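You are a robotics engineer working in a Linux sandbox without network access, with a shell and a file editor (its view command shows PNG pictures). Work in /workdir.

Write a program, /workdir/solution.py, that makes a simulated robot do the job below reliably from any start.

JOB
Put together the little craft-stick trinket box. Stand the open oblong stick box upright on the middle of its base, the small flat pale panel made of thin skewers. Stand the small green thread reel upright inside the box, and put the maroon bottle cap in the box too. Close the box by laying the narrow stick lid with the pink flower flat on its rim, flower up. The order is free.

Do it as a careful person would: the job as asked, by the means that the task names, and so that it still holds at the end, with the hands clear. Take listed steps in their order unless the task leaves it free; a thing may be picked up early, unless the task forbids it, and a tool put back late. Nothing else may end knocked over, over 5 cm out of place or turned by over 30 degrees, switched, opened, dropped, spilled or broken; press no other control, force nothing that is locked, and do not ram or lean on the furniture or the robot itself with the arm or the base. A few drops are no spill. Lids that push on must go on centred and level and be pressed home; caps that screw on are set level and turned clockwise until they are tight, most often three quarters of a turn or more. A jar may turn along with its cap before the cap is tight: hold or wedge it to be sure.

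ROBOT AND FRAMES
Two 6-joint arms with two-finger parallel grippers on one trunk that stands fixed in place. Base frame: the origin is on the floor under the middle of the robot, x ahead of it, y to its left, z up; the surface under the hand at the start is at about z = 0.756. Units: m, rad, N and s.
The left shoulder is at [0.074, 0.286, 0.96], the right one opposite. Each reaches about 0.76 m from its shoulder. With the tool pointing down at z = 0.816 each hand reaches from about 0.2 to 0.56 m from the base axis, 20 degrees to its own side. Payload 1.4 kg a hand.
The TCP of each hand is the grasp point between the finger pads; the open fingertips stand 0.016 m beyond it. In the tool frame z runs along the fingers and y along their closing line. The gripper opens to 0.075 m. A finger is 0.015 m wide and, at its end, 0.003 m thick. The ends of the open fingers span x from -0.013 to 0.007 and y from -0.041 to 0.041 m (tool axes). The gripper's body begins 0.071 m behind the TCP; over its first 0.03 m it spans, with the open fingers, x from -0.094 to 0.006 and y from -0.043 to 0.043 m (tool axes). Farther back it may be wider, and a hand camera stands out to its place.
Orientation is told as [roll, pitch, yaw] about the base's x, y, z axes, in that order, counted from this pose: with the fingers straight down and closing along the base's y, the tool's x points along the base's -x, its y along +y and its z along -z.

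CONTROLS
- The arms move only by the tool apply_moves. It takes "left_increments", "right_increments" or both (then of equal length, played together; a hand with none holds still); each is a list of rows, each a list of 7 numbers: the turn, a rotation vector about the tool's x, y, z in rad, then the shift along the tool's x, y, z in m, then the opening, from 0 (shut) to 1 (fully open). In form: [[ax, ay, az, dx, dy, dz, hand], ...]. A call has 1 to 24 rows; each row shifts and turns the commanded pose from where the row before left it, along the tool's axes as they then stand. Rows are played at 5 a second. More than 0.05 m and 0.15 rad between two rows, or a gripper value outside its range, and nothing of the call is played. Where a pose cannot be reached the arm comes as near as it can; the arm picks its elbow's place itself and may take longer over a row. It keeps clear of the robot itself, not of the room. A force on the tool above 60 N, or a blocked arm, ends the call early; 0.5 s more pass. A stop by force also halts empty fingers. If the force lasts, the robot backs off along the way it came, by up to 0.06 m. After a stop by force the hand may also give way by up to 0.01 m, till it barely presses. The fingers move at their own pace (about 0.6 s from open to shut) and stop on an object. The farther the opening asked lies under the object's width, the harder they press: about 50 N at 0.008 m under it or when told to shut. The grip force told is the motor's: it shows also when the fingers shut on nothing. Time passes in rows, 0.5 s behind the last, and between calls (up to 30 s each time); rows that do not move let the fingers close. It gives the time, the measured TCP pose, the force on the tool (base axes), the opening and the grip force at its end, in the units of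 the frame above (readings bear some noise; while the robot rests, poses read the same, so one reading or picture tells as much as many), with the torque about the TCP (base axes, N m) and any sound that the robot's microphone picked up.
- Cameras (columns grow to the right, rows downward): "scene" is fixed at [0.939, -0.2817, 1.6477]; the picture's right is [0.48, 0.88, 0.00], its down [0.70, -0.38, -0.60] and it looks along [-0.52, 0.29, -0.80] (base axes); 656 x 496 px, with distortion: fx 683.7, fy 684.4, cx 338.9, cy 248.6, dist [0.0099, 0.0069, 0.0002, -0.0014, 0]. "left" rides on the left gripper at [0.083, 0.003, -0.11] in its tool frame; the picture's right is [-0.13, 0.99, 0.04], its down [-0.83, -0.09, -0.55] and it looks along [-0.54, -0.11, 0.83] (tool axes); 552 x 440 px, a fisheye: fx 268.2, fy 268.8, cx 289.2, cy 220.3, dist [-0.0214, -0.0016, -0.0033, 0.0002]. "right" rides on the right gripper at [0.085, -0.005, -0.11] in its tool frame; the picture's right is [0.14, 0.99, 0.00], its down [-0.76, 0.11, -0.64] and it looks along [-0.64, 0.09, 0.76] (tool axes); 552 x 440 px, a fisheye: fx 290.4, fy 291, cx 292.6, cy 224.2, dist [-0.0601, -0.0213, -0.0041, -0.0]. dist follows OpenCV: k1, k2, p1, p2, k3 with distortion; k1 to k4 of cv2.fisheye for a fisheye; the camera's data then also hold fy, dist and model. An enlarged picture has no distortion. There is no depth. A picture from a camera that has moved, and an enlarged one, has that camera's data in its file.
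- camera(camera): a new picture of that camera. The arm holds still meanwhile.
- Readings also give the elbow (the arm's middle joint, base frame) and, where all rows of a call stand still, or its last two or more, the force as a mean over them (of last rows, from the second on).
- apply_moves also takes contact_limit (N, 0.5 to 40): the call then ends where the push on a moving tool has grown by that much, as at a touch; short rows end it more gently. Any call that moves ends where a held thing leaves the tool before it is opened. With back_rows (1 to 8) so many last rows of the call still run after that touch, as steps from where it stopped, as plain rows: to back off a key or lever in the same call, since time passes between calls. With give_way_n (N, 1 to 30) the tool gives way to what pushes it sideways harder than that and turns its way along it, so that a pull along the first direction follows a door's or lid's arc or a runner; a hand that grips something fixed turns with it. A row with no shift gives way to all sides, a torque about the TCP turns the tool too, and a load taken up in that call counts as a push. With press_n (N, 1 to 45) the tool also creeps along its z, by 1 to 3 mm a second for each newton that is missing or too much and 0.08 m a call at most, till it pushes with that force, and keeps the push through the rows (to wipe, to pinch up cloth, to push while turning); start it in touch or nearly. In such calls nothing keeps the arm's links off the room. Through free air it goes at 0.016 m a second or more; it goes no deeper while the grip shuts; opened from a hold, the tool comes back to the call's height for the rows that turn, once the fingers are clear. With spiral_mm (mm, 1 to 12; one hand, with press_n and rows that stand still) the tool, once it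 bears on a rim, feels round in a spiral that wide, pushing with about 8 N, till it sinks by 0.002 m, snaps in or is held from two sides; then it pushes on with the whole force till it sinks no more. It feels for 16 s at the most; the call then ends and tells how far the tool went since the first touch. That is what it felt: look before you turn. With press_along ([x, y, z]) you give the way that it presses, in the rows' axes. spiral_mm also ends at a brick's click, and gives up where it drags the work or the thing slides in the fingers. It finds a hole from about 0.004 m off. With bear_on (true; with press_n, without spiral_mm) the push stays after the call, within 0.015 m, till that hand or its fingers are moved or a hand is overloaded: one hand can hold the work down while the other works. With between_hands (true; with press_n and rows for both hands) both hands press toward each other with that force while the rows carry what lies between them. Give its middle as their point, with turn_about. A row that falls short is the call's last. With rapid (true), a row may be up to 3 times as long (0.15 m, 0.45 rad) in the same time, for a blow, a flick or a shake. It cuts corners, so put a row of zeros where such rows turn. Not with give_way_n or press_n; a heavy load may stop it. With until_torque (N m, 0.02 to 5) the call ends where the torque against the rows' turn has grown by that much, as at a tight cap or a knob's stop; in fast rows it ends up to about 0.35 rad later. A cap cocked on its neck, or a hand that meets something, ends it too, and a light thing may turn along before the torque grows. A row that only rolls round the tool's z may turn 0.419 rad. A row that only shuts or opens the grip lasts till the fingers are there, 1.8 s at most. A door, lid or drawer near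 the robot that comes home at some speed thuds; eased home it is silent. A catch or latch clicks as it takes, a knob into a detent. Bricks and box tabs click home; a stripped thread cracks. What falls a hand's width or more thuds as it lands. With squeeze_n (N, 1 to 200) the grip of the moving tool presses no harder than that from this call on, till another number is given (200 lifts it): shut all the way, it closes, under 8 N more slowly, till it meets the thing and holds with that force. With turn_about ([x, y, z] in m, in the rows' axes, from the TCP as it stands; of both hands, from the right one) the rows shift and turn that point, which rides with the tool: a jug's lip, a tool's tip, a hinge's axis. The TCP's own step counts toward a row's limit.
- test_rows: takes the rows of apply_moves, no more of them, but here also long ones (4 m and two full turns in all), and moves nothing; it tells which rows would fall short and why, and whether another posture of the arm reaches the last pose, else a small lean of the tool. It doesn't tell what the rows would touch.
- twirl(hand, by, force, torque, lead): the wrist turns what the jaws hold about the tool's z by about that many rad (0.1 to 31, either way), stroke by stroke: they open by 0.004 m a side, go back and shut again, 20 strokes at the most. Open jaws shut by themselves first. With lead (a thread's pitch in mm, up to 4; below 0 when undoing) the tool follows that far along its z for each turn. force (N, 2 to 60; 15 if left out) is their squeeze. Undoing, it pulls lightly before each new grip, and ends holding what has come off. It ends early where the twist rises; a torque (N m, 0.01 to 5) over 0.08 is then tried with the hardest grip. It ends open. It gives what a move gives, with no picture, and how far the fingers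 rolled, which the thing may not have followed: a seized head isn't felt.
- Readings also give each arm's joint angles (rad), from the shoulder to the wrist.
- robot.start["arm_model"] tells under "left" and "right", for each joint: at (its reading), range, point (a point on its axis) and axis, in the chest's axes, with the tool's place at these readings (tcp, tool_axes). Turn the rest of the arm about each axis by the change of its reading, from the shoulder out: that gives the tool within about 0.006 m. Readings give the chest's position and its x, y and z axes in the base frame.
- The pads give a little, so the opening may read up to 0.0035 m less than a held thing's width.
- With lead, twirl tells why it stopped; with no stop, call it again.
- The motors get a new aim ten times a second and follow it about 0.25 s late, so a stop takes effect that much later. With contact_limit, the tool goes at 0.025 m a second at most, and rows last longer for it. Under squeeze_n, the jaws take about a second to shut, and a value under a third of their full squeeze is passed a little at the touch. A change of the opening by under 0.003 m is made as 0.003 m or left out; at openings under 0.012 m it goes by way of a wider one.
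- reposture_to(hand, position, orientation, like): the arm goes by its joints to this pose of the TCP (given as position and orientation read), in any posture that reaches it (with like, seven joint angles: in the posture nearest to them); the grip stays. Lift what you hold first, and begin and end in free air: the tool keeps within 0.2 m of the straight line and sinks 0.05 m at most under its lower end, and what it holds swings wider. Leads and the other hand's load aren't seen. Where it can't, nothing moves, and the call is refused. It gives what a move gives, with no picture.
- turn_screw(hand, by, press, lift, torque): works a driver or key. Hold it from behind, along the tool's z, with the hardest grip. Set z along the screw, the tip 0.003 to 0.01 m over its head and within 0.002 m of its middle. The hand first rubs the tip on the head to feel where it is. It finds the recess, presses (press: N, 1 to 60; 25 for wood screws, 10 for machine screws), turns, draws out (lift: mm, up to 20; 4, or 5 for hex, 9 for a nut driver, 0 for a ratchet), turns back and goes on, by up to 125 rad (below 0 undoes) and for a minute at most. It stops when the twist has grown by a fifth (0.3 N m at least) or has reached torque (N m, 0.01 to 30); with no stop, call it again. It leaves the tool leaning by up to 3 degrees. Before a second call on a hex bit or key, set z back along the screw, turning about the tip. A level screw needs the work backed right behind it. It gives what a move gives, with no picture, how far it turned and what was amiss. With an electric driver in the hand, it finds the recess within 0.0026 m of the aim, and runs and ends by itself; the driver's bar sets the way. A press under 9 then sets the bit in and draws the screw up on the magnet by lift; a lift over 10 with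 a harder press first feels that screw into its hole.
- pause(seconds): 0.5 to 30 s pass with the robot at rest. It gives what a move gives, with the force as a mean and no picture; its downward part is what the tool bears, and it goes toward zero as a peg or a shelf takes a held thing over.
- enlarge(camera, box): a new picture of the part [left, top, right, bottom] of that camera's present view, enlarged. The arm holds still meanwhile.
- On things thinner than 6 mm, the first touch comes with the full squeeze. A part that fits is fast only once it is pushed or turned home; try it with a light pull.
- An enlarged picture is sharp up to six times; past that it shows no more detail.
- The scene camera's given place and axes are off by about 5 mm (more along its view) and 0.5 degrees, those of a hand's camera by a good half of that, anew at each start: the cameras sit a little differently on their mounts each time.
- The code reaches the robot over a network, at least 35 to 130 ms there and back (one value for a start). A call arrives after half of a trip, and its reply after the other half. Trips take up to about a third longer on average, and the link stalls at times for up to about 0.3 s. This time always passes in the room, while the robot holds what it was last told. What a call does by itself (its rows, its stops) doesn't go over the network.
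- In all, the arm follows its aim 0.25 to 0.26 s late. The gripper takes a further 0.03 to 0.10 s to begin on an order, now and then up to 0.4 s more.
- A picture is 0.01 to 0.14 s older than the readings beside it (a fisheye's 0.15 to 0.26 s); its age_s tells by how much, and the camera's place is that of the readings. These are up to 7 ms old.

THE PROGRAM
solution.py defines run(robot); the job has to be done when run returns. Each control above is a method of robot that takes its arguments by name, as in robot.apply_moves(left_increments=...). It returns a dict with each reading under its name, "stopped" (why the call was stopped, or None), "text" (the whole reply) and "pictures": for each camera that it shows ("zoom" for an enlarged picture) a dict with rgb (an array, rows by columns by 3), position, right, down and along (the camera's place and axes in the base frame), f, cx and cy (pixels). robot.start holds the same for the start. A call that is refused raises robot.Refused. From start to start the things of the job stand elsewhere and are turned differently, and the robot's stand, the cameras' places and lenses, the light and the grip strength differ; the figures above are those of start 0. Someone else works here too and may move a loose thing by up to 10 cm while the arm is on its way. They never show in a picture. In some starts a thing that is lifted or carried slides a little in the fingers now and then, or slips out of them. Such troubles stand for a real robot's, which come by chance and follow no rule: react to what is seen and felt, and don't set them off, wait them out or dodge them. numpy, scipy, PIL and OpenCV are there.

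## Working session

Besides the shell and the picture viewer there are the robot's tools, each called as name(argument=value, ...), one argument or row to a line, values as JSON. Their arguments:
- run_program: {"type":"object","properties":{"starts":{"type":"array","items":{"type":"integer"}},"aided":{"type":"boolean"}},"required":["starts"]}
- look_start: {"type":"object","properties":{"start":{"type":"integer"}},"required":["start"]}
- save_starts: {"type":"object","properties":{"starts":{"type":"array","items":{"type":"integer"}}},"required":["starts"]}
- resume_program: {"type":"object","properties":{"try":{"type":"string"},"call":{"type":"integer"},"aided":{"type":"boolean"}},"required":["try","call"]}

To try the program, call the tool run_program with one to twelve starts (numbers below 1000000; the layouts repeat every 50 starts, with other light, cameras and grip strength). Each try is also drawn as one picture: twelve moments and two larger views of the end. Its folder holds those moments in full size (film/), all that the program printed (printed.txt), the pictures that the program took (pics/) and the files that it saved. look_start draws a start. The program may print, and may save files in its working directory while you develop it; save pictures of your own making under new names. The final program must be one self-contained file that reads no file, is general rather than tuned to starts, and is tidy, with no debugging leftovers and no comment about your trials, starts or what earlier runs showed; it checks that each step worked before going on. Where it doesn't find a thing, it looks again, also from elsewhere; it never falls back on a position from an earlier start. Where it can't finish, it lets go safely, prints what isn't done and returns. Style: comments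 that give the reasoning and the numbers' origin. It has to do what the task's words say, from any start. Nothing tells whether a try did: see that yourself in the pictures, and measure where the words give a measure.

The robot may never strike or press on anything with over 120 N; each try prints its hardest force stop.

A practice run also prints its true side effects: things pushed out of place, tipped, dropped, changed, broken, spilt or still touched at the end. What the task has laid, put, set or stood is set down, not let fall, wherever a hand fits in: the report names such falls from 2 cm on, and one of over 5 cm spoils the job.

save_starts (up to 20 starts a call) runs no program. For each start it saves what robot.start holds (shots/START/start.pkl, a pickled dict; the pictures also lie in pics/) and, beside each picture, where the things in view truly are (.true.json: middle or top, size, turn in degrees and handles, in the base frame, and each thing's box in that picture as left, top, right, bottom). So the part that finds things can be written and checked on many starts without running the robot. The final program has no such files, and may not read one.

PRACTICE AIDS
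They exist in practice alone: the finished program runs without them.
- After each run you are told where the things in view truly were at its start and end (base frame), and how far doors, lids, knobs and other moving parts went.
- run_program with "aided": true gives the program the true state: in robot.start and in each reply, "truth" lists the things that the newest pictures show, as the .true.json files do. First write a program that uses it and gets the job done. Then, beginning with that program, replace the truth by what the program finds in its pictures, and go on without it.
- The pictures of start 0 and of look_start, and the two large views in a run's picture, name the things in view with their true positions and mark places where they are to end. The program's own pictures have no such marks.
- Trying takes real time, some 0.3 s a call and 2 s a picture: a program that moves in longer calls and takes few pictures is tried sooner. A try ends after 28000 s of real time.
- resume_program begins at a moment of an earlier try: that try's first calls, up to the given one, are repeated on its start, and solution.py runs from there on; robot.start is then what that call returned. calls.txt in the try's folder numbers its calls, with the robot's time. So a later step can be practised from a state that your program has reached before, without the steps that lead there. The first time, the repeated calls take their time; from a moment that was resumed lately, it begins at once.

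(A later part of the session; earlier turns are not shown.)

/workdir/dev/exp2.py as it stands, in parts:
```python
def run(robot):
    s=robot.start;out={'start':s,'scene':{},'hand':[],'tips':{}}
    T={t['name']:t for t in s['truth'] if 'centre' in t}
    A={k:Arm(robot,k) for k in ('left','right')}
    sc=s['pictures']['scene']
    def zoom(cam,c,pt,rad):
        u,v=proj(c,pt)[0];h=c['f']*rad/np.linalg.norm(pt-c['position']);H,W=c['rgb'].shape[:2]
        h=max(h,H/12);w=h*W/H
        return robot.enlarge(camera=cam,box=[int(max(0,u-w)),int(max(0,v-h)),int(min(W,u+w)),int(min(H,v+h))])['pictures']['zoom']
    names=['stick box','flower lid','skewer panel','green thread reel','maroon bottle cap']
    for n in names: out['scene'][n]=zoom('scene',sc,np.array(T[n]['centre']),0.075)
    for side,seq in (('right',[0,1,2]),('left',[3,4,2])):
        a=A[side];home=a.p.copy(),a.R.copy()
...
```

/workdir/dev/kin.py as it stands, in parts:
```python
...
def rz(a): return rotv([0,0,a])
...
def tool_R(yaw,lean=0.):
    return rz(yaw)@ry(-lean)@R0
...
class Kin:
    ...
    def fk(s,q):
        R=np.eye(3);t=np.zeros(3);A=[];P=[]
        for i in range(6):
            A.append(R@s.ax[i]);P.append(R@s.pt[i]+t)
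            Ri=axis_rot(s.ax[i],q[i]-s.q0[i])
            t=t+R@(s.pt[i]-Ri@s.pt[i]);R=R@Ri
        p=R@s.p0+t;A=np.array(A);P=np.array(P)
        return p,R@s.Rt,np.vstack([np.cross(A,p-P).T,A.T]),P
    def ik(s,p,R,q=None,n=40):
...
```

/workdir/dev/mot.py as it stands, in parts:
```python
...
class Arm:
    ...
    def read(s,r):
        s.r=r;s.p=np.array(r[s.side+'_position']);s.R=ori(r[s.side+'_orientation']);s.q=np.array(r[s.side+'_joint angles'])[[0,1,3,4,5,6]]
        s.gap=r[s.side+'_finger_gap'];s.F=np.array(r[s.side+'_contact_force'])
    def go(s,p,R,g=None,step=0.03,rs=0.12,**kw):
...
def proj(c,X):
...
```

View /workdir/dev/a.png

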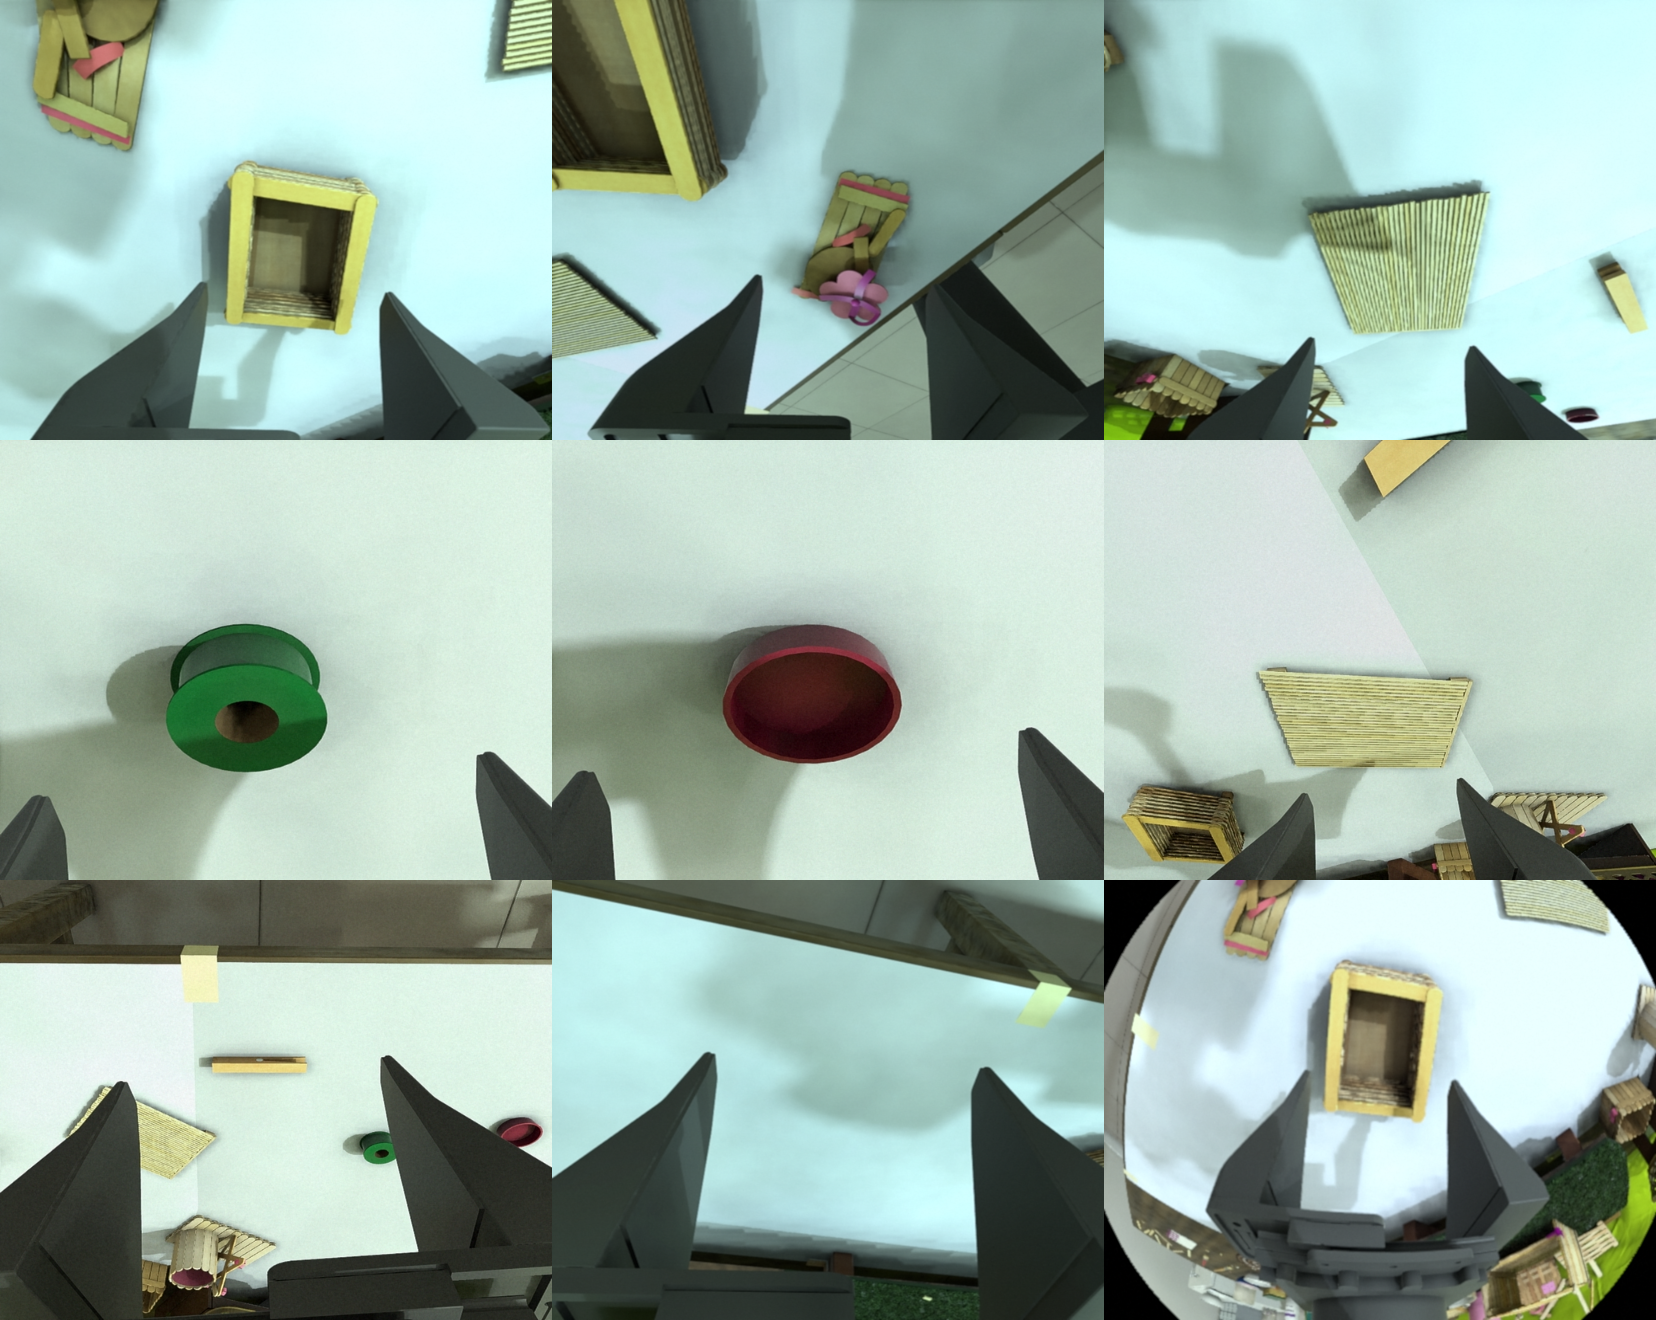

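```bash
cd /workdir; cat > dev/base.py <<'E'
import sys;sys.path.insert(0,'/workdir/dev')
exec(open('/workdir/dev/kin.py').read());exec(open('/workdir/dev/mot.py').read())
import cv2,json
np.set_printoptions(linewidth=200,suppress=True,precision=2)
def truth(L): return {t['name']:t for t in L['start']['truth'] if 'centre' in t}
def ortho(c,centre,yaw,z,hx,hy,res=0.00015,grid=True):
    xs=np.arange(-hx,hx,res);ys=np.arange(hy,-hy,-res);X,Y=np.meshgrid(xs,ys)
    P=np.c_[X.ravel(),Y.ravel(),np.zeros(X.size)]@rz(yaw).T+np.r_[centre[:2],z]
    uv=proj(c,P).astype(np.float32).reshape(*X.shape,2)
    im=cv2.remap(c['rgb'],uv[...,0],uv[...,1],cv2.INTER_CUBIC).copy()
    if grid:
        for x in np.arange(-0.1,0.101,0.01):
            for y in np.arange(-0.1,0.101,0.01):
                u=int(round((x+hx)/res));v=int(round((hy-y)/res))
                cv2.drawMarker(im,(u,v),(255,0,0) if abs(x)<1e-6 or abs(y)<1e-6 else (0,0,255),cv2.MARKER_CROSS,9,1)
    return im
E
python3 - <<'E'
exec(open('dev/base.py').read())
rows=[]
for n,z,hy in (('stick box',0.045,0.05),('flower lid',0.002,0.04)):
    r=[]
    for s in (0,10):
        L=pickle.load(open(f'runs/005_start{s}/log.pkl','rb'));t=truth(L)[n]
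        r.append(ortho(L['scene'][n],t['centre'],np.radians(t['yaw']),t['foot_top_z'][0]+z,0.07,hy))
    rows.append(np.hstack(r))
cv2.imwrite('dev/a.png',np.vstack(rows)[...,::-1])
E
```

```text
(no output)
```

View /workdir/dev/a.png

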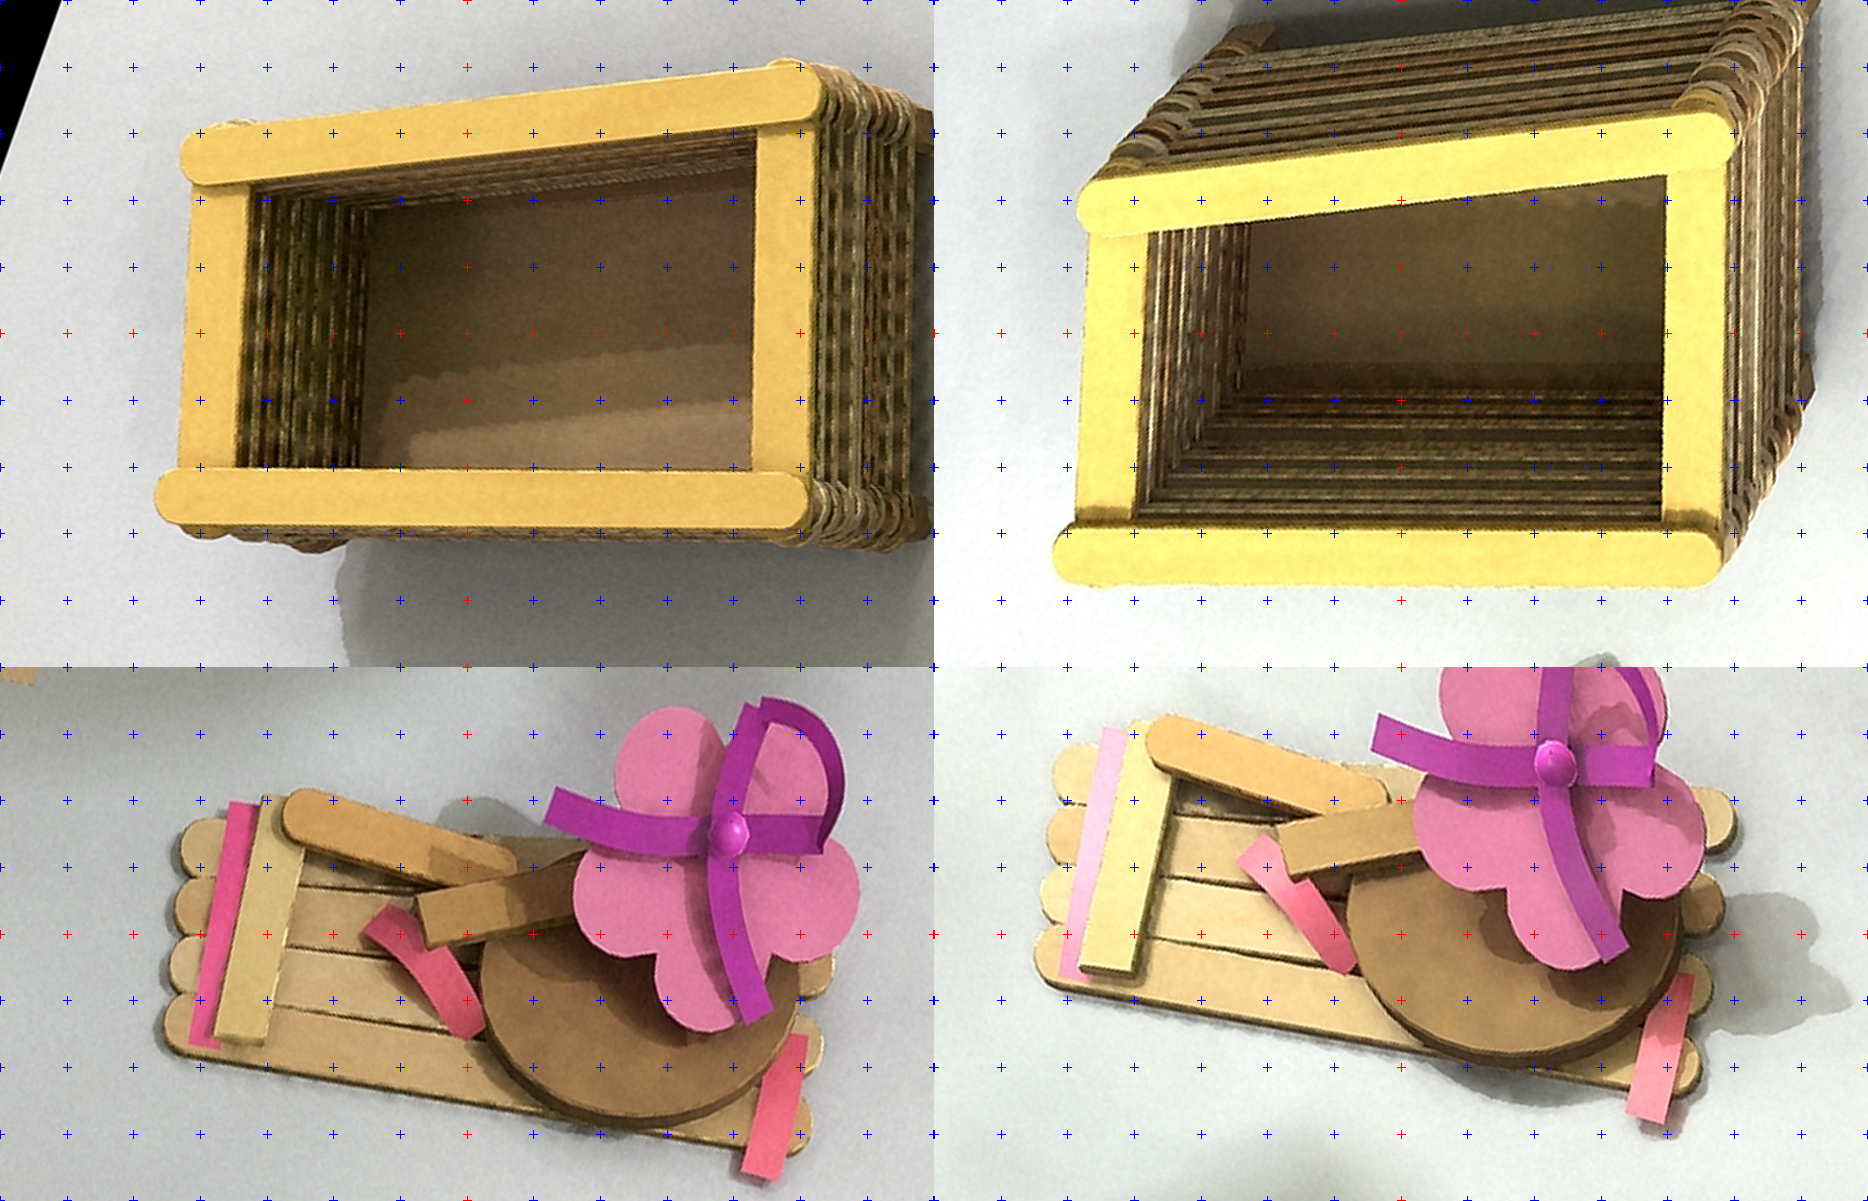

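```bash
cd /workdir; cat > dev/exp3.py <<'E'
def run(robot):
    out={}
    for side,p in (('right',[0.47,-0.2,0.86]),):
        a=Arm(robot,side);p=np.array(p);R=tool_R(0.2,0.2)
        a.go(p,R);q,_=a.kin.ik(p,R,a.q);off=p-a.kin.fk(q)[0]
        seq=[0]+list(range(3,46,3))+list(range(42,-1,-3))+[0,0]+[30,31,32,33,34,35,36,37,38,39,40,40,40]
        L=[]
        for d in seq:
            pp,RR,_,_=a.kin.fk(q+d*1e-3)
            a.go(pp+off,RR);L.append(np.r_[d,(a.q-q)*1e3,(a.kin.fk(a.q)[0]-a.p)*1e3])
        out[side]=np.array(L)
        print(np.round(out[side][:,:7]).astype(int).T.tolist());print(out[side][:,7:].mean(0),out[side][:,7:].std(0))
    pickle.dump(out,open('log.pkl','wb'))
E
cat dev/kin.py dev/mot.py dev/exp3.py > solution.py
```

```text
(no output)
```

run_program(
  starts=[0],
)

```text
start 0: the program ran to its end; ended at 41 s after 47 calls; force stops 0; side effects: none; picture: runs/006_start0/film.png
truly, at the start (base frame, m): stick box middle [0.518, -0.142, 0.779], turned -9.0 degrees; middle of the skewer panel, across the skewers top [0.555, -0.019, 0.763], turned -154.0 degrees; green thread reel middle [0.405, 0.151, 0.766], turned 107.0 degrees; stick box top [0.518, -0.145, 0.765], turned -5.0 degrees; maroon bottle cap middle [0.538, 0.262, 0.762], turned -120.0 degrees; flower lid middle [0.381, -0.241, 0.769], turned 95.0 degrees; peg lever middle [0.443, 0.069, 0.767], turned to -0.0 degrees (shut 0.0, open 16.0); clamping peg middle [0.444, 0.075, 0.76], turned -96.0 degrees; skewer panel middle [0.555, -0.019, 0.76], turned -154.0 degrees
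truly, at the end (base frame, m): stick box middle [0.518, -0.142, 0.779], turned -9.0 degrees; middle of the skewer panel, across the skewers top [0.555, -0.019, 0.763], turned -154.0 degrees; green thread reel middle [0.405, 0.151, 0.766], turned 107.0 degrees; stick box top [0.518, -0.145, 0.765], turned -5.0 degrees; maroon bottle cap middle [0.538, 0.262, 0.762], turned -120.0 degrees; flower lid middle [0.381, -0.241, 0.769], turned 95.0 degrees; skewer panel middle [0.555, -0.019, 0.76], turned -154.0 degrees; peg lever middle [0.443, 0.069, 0.767], turned to -0.0 degrees (shut 0.0, open 16.0); clamping peg middle [0.444, 0.075, 0.76], turned -96.0 degrees; square stick pot middle [0.789, -0.078, 0.779], turned -137.0 degrees; green turf mat middle [0.823, -0.306, 0.83], turned -96.0 degrees; pen stand with a star middle [0.737, 0.047, 0.798], turned -171.0 degrees; stick house frame middle [0.843, -0.283, 0.911], turned -92.0 degrees; striped stick panel middle [0.843, -0.283, 0.926], turned -92.0 degrees; craft stick middle [0.792, -0.431, 0.838], turned -138.0 degrees; craft stick middle [0.819, -0.407, 0.834], turned -137.0 degrees
truly, parts that move: peg lever turns from 0 (shut) to 16 (open) degrees: -0 at the start, -0 to -0 on the way, -0 at the end
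[[0, 3, 6, 9, 12, 15, 18, 21, 24, 27, 30, 33, 36, 39, 42, 45, 42, 39, 36, 33, 30, 27, 24, 21, 18, 15, 12, 9, 6, 3, 0, 0, 0, 30, 31, 32, 33, 34, 35, 36, 37, 38, 39, 40, 40, 40], [-2, -1, 3, 5, 8, 12, 12, 17, 19, 22, 26, 31, 33, 34, 34, 40, 38, 36, 36, 38, 34, 31, 27, 26, 24, 20, 17, 15, 12, 8, 5, 5, 5, 31, 29, 31, 31, 31, 31, 31, 31, 33, 33, 34, 34, 34], [-9, -9, -4, -2, 5, 5, 8, 17, 17, 17, 21, 21, 22, 36, 36, 38, 38, 38, 38, 38, 38, 38, 38, 38, 36, 34, 31, 27, 24, 22, 19, 19, 19, 19, 21, 21, 21, 21, 31, 31, 31, 34, 33, 33, 33, 33], [7, 7, 8, 8, 8, 12, 12, 17, 17, 21, 22, 28, 36, 34, 41, 41, 41, 41, 38, 33, 31, 28, 22, 22, 22, 19, 12, 12, 7, 5, 3, 3, 3, 22, 29, 31, 31, 33, 34, 34, 34, 34, 36, 36, 36, 36], [6, 4, 6, 6, 11, 11, 18, 29, 25, 29, 29, 30, 30, 43, 37, 48, 46, 44, 41, 36, 36, 32, 30, 23, 23, 22, 20, 16, 13, 8, 2, 2, 2, 25, 29, 29, 30, 29, 36, 36, 36, 44, 44, 43, 43, 43], [-4, 0, 2, 5, 9, 10, 12, 15, 15, 19, 22, 31, 33, 33, 33, 42, 40, 36, 38, 35, 35, 31, 28, 24, 24, 21, 19, 15, 12, 7, 3, 3, 3, 29, 28, 28, 31, 31, 29, 31, 31, 33, 33, 33, 33, 33], [-3, -3, -3, 6, 6, 6, 13, 14, 16, 23, 21, 23, 30, 32, 32, 41, 41, 41, 41, 34, 34, 32, 32, 25, 25, 23, 16, 16, 14, 7, 7, 7, 7, 27, 27, 27, 27, 27, 27, 27, 27, 27, 27, 28, 28, 28]]
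[-0.00155717  0.02727674 -0.00402564] [0.262793   0.2505271  0.23324318]
```

```bash
cd /workdir; python3 - <<'E'
import pickle,glob,numpy as np
L=pickle.load(open(sorted(glob.glob('runs/*/log.pkl'))[-1],'rb'))['right']
print(' '.join('%3d'%v for v in L[:,0]))
for j in range(1,7): print(' '.join('%3d'%round(v) for v in L[:,0]-L[:,j]))
E
```

```text
  0   3   6   9  12  15  18  21  24  27  30  33  36  39  42  45  42  39  36  33  30  27  24  21  18  15  12   9   6   3   0   0   0  30  31  32  33  34  35  36  37  38  39  40  40  40
  2   4   3   4   4   3   6   4   5   5   4   2   3   5   8   5   4   3   0  -5  -4  -4  -3  -5  -6  -5  -5  -6  -6  -5  -5  -5  -5  -1   2   1   2   3   4   5   6   5   6   6   6   6
  9  12  10  11   7  10  10   4   7  10   9  12  14   3   6   7   4   1  -2  -5  -8 -11 -14 -17 -18 -19 -19 -18 -18 -19 -19 -19 -19  11  10  11  12  13   4   5   6   4   6   7   7   7
 -7  -4  -2   1   4   3   6   4   7   6   8   5   0   5   1   4   1  -2  -2   0  -1  -1   2  -1  -4  -4   0  -3  -1  -2  -3  -3  -3   8   2   1   2   1   1   2   3   4   3   4   4   4
 -6  -1   0   3   1   4   0  -8  -1  -2   1   3   6  -4   5  -3  -4  -5  -5  -3  -6  -5  -6  -2  -5  -7  -8  -7  -7  -5  -2  -2  -2   5   2   3   3   5  -1   0   1  -6  -5  -3  -3  -3
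  4   3   4   4   3   5   6   6   9   8   8   2   3   6   9   3   2   3  -2  -2  -5  -4  -4  -3  -6  -6  -7  -6  -6  -4  -3  -3  -3   1   3   4   2   3   6   5   6   5   6   7   7   7
  3   6   9   3   6   9   5   7   8   4   9  10   6   7  10   4   1  -2  -5  -1  -4  -5  -8  -4  -7  -8  -4  -7  -8  -4  -7  -7  -7   3   4   5   6   7   8   9  10  11  12  12  12  12
```

```bash
cd /workdir; python3 - <<'E'
exec(open('dev/base.py').read())
r=[]
for s in (0,10):
    n='skewer panel'
    L=pickle.load(open(f'runs/005_start{s}/log.pkl','rb'));t=truth(L)[n]
    r.append(ortho(L['scene'][n],t['centre'],np.radians(t['yaw']),t['foot_top_z'][0]+0.006,0.06,0.07,res=0.0002))
L=pickle.load(open(f'runs/005_start6/log.pkl','rb'));t=truth(L)['stick box']
# side view of the box: rectify on the plane of its straight long wall
c=L['scene']['stick box'];res=0.0002
X,Z=np.meshgrid(np.arange(-0.06,0.06,res),np.arange(0.06,-0.01,-res))
P=np.c_[-X.ravel(),np.full(X.size,-0.0345),Z.ravel()]@rz(np.radians(t['yaw'])).T+np.r_[t['centre'][:2],t['foot_top_z'][0]]
uv=proj(c,P).astype(np.float32).reshape(*X.shape,2);a=cv2.remap(c['rgb'],uv[...,0],uv[...,1],cv2.INTER_CUBIC)
t=truth(L)['flower lid'];c=L['scene']['flower lid']
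P=np.c_[-X.ravel(),np.full(X.size,0.015),Z.ravel()]@rz(np.radians(t['yaw'])).T+np.r_[t['centre'][:2],t['foot_top_z'][0]]
uv=proj(c,P).astype(np.float32).reshape(*X.shape,2);b=cv2.remap(c['rgb'],uv[...,0],uv[...,1],cv2.INTER_CUBIC)
for im in (a,b):
    for u in range(0,600,50):
        for v in range(0,350,50): cv2.drawMarker(im,(u,v),(255,0,0) if v==300 else (0,0,255),cv2.MARKER_CROSS,7,1)
s=np.vstack([a,b]);r.append(cv2.resize(s,(600,r[0].shape[0])))
cv2.imwrite('dev/a.png',np.hstack(r)[...,::-1])
E
```

```text
(no output)
```

View /workdir/dev/a.png

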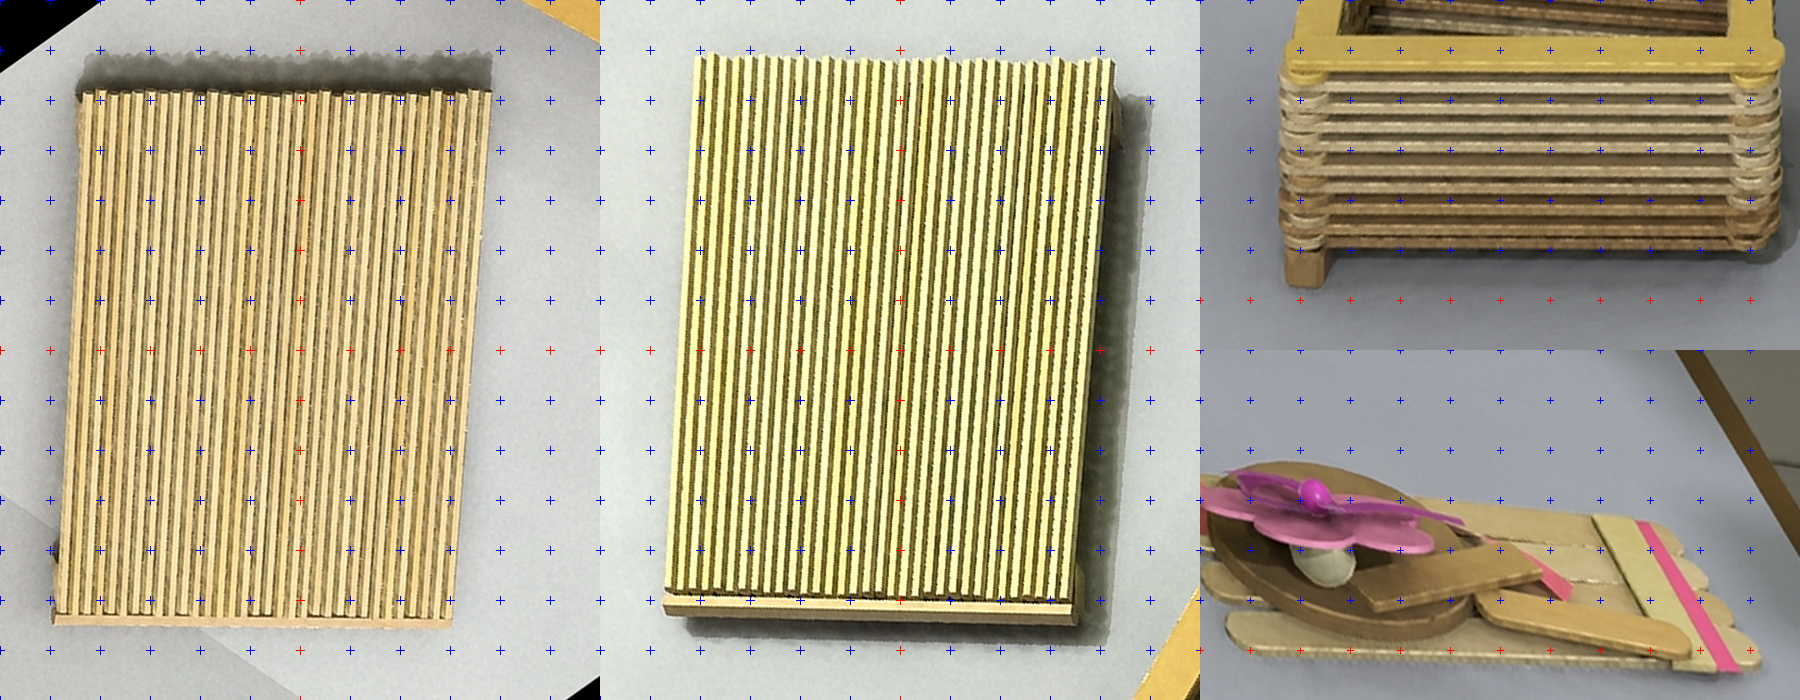

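```bash
cd /workdir; cat >> dev/base.py <<'E'
def white(rgb):
    px=rgb[::4,::4].reshape(-1,3).astype(np.float32)+1
    lum=px.mean(1);spread=np.log(px.max(1)/px.min(1))
    ok=spread<0.3
    ok&=lum>=np.percentile(lum[ok],60)
    return np.median(px[ok],0)
E
python3 - <<'E'
exec(open('dev/base.py').read())
rows=[]
for s in range(30):
    S=pickle.load(open(f'shots/{s}/start.pkl','rb'));c=S['pictures']['scene'];T={t['name']:t for t in json.load(open(f'shots/{s}/pics/000_scene.true.json'))['things'] if 'centre' in t}
    # white from the work area
    X,Y=np.meshgrid(np.arange(0.32,0.66,0.005),np.arange(-0.35,0.35,0.005));uv=proj(c,np.c_[X.ravel(),Y.ravel(),np.full(X.size,0.76)]).astype(int)
    ok=(uv>=0).all(1)&(uv[:,0]<656)&(uv[:,1]<496);px=c['rgb'][uv[ok,1],uv[ok,0]]
    w=white(np.repeat(np.repeat(px[None],4,0),4,1))
    im=c['rgb']/w;r,g,b=im.transpose(2,0,1);l=im.mean(2)
    F=dict(Y=(r+g)/2-b,wood=((r+g)/2-b)/(l+.1),green=(g-r)/(l+.1),red=(r-g)/(l+.1),pink=(np.minimum(r,b)-g)/(l+.1),l=l)
    def st(n,f,q):
        a,b_,c_,d=T[n]['box'];return np.percentile(F[f][b_:d,a:c_],q)
    print(s,w.astype(int),'rimY %.2f wood %.2f|panel Y %.2f wood %.2f l %.2f red %.2f|lid wood %.2f pink %.2f red %.2f|reel %.2f|cap red %.2f pink %.2f l %.2f| paper %.2f'%(st('stick box','Y',92),st('stick box','wood',85),st('skewer panel','Y',75),st('skewer panel','wood',75),st('skewer panel','l',25),st('skewer panel','red',75),st('flower lid','wood',88),st('flower lid','pink',93),st('flower lid','red',93),st('green thread reel','green',80),st('maroon bottle cap','red',75),st('maroon bottle cap','pink',75),st('maroon bottle cap','l',25),np.percentile(F['wood'][uv[ok,1],uv[ok,0]],80)))
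E
```

```text
0 [241 240 236] rimY 0.46 wood 0.51|panel Y 0.25 wood 0.28 l 0.78 red 0.10|lid wood 0.37 pink 0.25 red 0.61|reel 0.75|cap red 0.54 pink 0.15 l 0.22| paper 0.10
1 [242 243 232] rimY 0.39 wood 0.44|panel Y 0.23 wood 0.30 l 0.66 red 0.08|lid wood 0.41 pink 0.11 red 0.53|reel 0.48|cap red 0.35 pink 0.03 l 0.16| paper 0.08
2 [226 241 231] rimY 0.48 wood 0.51|panel Y 0.28 wood 0.33 l 0.74 red 0.06|lid wood 0.39 pink 0.31 red 0.59|reel 0.81|cap red 0.80 pink 0.15 l 0.26| paper 0.13
3 [237 226 228] rimY 0.48 wood 0.54|panel Y 0.22 wood 0.29 l 0.63 red 0.11|lid wood 0.36 pink 0.24 red 0.58|reel 0.58|cap red 0.55 pink 0.06 l 0.13| paper 0.05
4 [201 217 213] rimY 0.54 wood 0.55|panel Y 0.25 wood 0.30 l 0.70 red 0.07|lid wood 0.39 pink 0.20 red 0.52|reel 0.66|cap red 0.36 pink 0.05 l 0.21| paper 0.03
5 [216 224 234] rimY 0.41 wood 0.45|panel Y 0.27 wood 0.31 l 0.75 red 0.09|lid wood 0.35 pink 0.17 red 0.49|reel 0.67|cap red 0.79 pink 0.17 l 0.30| paper 0.02
6 [201 204 209] rimY 0.43 wood 0.46|panel Y 0.30 wood 0.31 l 0.81 red 0.07|lid wood 0.37 pink 0.04 red 0.37|reel 0.71|cap red 0.90 pink 0.24 l 0.35| paper 0.13
7 [253 256 256] rimY 0.43 wood 0.47|panel Y 0.23 wood 0.29 l 0.64 red -0.02|lid wood 0.44 pink 0.06 red 0.39|reel 0.66|cap red 0.34 pink 0.05 l 0.19| paper 0.06
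8 [190 211 209] rimY 0.47 wood 0.48|panel Y 0.25 wood 0.31 l 0.68 red 0.11|lid wood 0.32 pink 0.11 red 0.49|reel 0.67|cap red 0.28 pink 0.05 l 0.16| paper 0.08
9 [210 214 200] rimY 0.54 wood 0.53|panel Y 0.28 wood 0.28 l 0.83 red 0.06|lid wood 0.30 pink 0.18 red 0.46|reel 0.65|cap red 0.73 pink 0.11 l 0.25| paper 0.08
10 [256 256 255] rimY 0.45 wood 0.49|panel Y 0.27 wood 0.32 l 0.73 red 0.05|lid wood 0.38 pink 0.23 red 0.54|reel 0.64|cap red 0.53 pink 0.06 l 0.16| paper 0.15
11 [174 195 205] rimY 0.51 wood 0.51|panel Y 0.28 wood 0.31 l 0.77 red 0.05|lid wood 0.38 pink 0.13 red 0.49|reel 0.61|cap red 0.34 pink 0.18 l 0.16| paper 0.06
12 [205 209 222] rimY 0.45 wood 0.42|panel Y 0.28 wood 0.27 l 0.88 red 0.08|lid wood 0.37 pink 0.18 red 0.46|reel 0.72|cap red 0.75 pink 0.21 l 0.29| paper 0.03
13 [212 222 206] rimY 0.48 wood 0.53|panel Y 0.30 wood 0.32 l 0.81 red 0.10|lid wood 0.47 pink 0.24 red 0.60|reel 0.78|cap red 0.78 pink 0.23 l 0.28| paper 0.12
14 [214 225 229] rimY 0.42 wood 0.43|panel Y 0.24 wood 0.26 l 0.80 red 0.06|lid wood 0.35 pink 0.14 red 0.38|reel 0.66|cap red 0.81 pink 0.18 l 0.29| paper 0.14
15 [202 188 199] rimY 0.44 wood 0.51|panel Y 0.29 wood 0.32 l 0.79 red 0.06|lid wood 0.37 pink 0.21 red 0.52|reel 0.71|cap red 0.65 pink 0.11 l 0.29| paper 0.15
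16 [213 211 205] rimY 0.50 wood 0.47|panel Y 0.28 wood 0.28 l 0.90 red 0.08|lid wood 0.38 pink 0.12 red 0.51|reel 0.73|cap red 0.82 pink 0.09 l 0.34| paper 0.03
17 [214 220 219] rimY 0.47 wood 0.47|panel Y 0.27 wood 0.28 l 0.82 red 0.11|lid wood 0.37 pink 0.20 red 0.49|reel 0.70|cap red 0.57 pink 0.16 l 0.22| paper 0.06
18 [207 223 206] rimY 0.61 wood 0.64|panel Y 0.25 wood 0.32 l 0.65 red 0.09|lid wood 0.40 pink 0.26 red 0.59|reel 0.61|cap red 0.68 pink 0.03 l 0.13| paper 0.10
19 [223 224 219] rimY 0.38 wood 0.50|panel Y 0.24 wood 0.31 l 0.68 red 0.08|lid wood 0.37 pink 0.30 red 0.57|reel 0.74|cap red 0.89 pink 0.17 l 0.20| paper 0.14
20 [231 212 226] rimY 0.53 wood 0.58|panel Y 0.25 wood 0.31 l 0.69 red 0.07|lid wood 0.45 pink 0.27 red 0.66|reel 0.66|cap red 0.43 pink 0.02 l 0.29| paper 0.10
21 [253 254 251] rimY 0.37 wood 0.45|panel Y 0.24 wood 0.31 l 0.67 red -0.02|lid wood 0.35 pink 0.16 red 0.37|reel 0.59|cap red 0.15 pink -0.02 l 0.30| paper 0.01
22 [230 220 216] rimY 0.55 wood 0.58|panel Y 0.30 wood 0.31 l 0.82 red 0.08|lid wood 0.47 pink 0.26 red 0.63|reel 0.74|cap red 0.93 pink 0.24 l 0.24| paper 0.17
23 [222 211 207] rimY 0.51 wood 0.57|panel Y 0.30 wood 0.36 l 0.70 red 0.12|lid wood 0.46 pink 0.01 red 0.50|reel 0.78|cap red 0.98 pink 0.25 l 0.26| paper 0.21
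24 [219 222 228] rimY 0.45 wood 0.48|panel Y 0.24 wood 0.28 l 0.71 red 0.09|lid wood 0.44 pink 0.17 red 0.49|reel 0.64|cap red 0.51 pink 0.15 l 0.15| paper 0.01
25 [173 179 185] rimY 0.44 wood 0.45|panel Y 0.31 wood 0.30 l 0.86 red 0.06|lid wood 0.40 pink 0.17 red 0.47|reel 0.79|cap red 0.86 pink 0.22 l 0.27| paper 0.12
26 [202 194 187] rimY 0.53 wood 0.61|panel Y 0.30 wood 0.36 l 0.73 red 0.07|lid wood 0.50 pink 0.21 red 0.59|reel 0.65|cap red 0.41 pink 0.03 l 0.19| paper 0.07
27 [192 218 219] rimY 0.48 wood 0.51|panel Y 0.24 wood 0.28 l 0.76 red 0.09|lid wood 0.38 pink 0.04 red 0.43|reel 0.67|cap red 0.79 pink 0.15 l 0.29| paper 0.01
28 [247 256 256] rimY 0.48 wood 0.54|panel Y 0.21 wood 0.26 l 0.72 red 0.05|lid wood 0.42 pink 0.23 red 0.54|reel 0.69|cap red 0.71 pink 0.15 l 0.30| paper 0.04
29 [208 235 242] rimY 0.57 wood 0.63|panel Y 0.30 wood 0.32 l 0.79 red 0.08|lid wood 0.44 pink 0.21 red 0.61|reel 0.88|cap red 0.81 pink 0.10 l 0.28| paper 0.02
```

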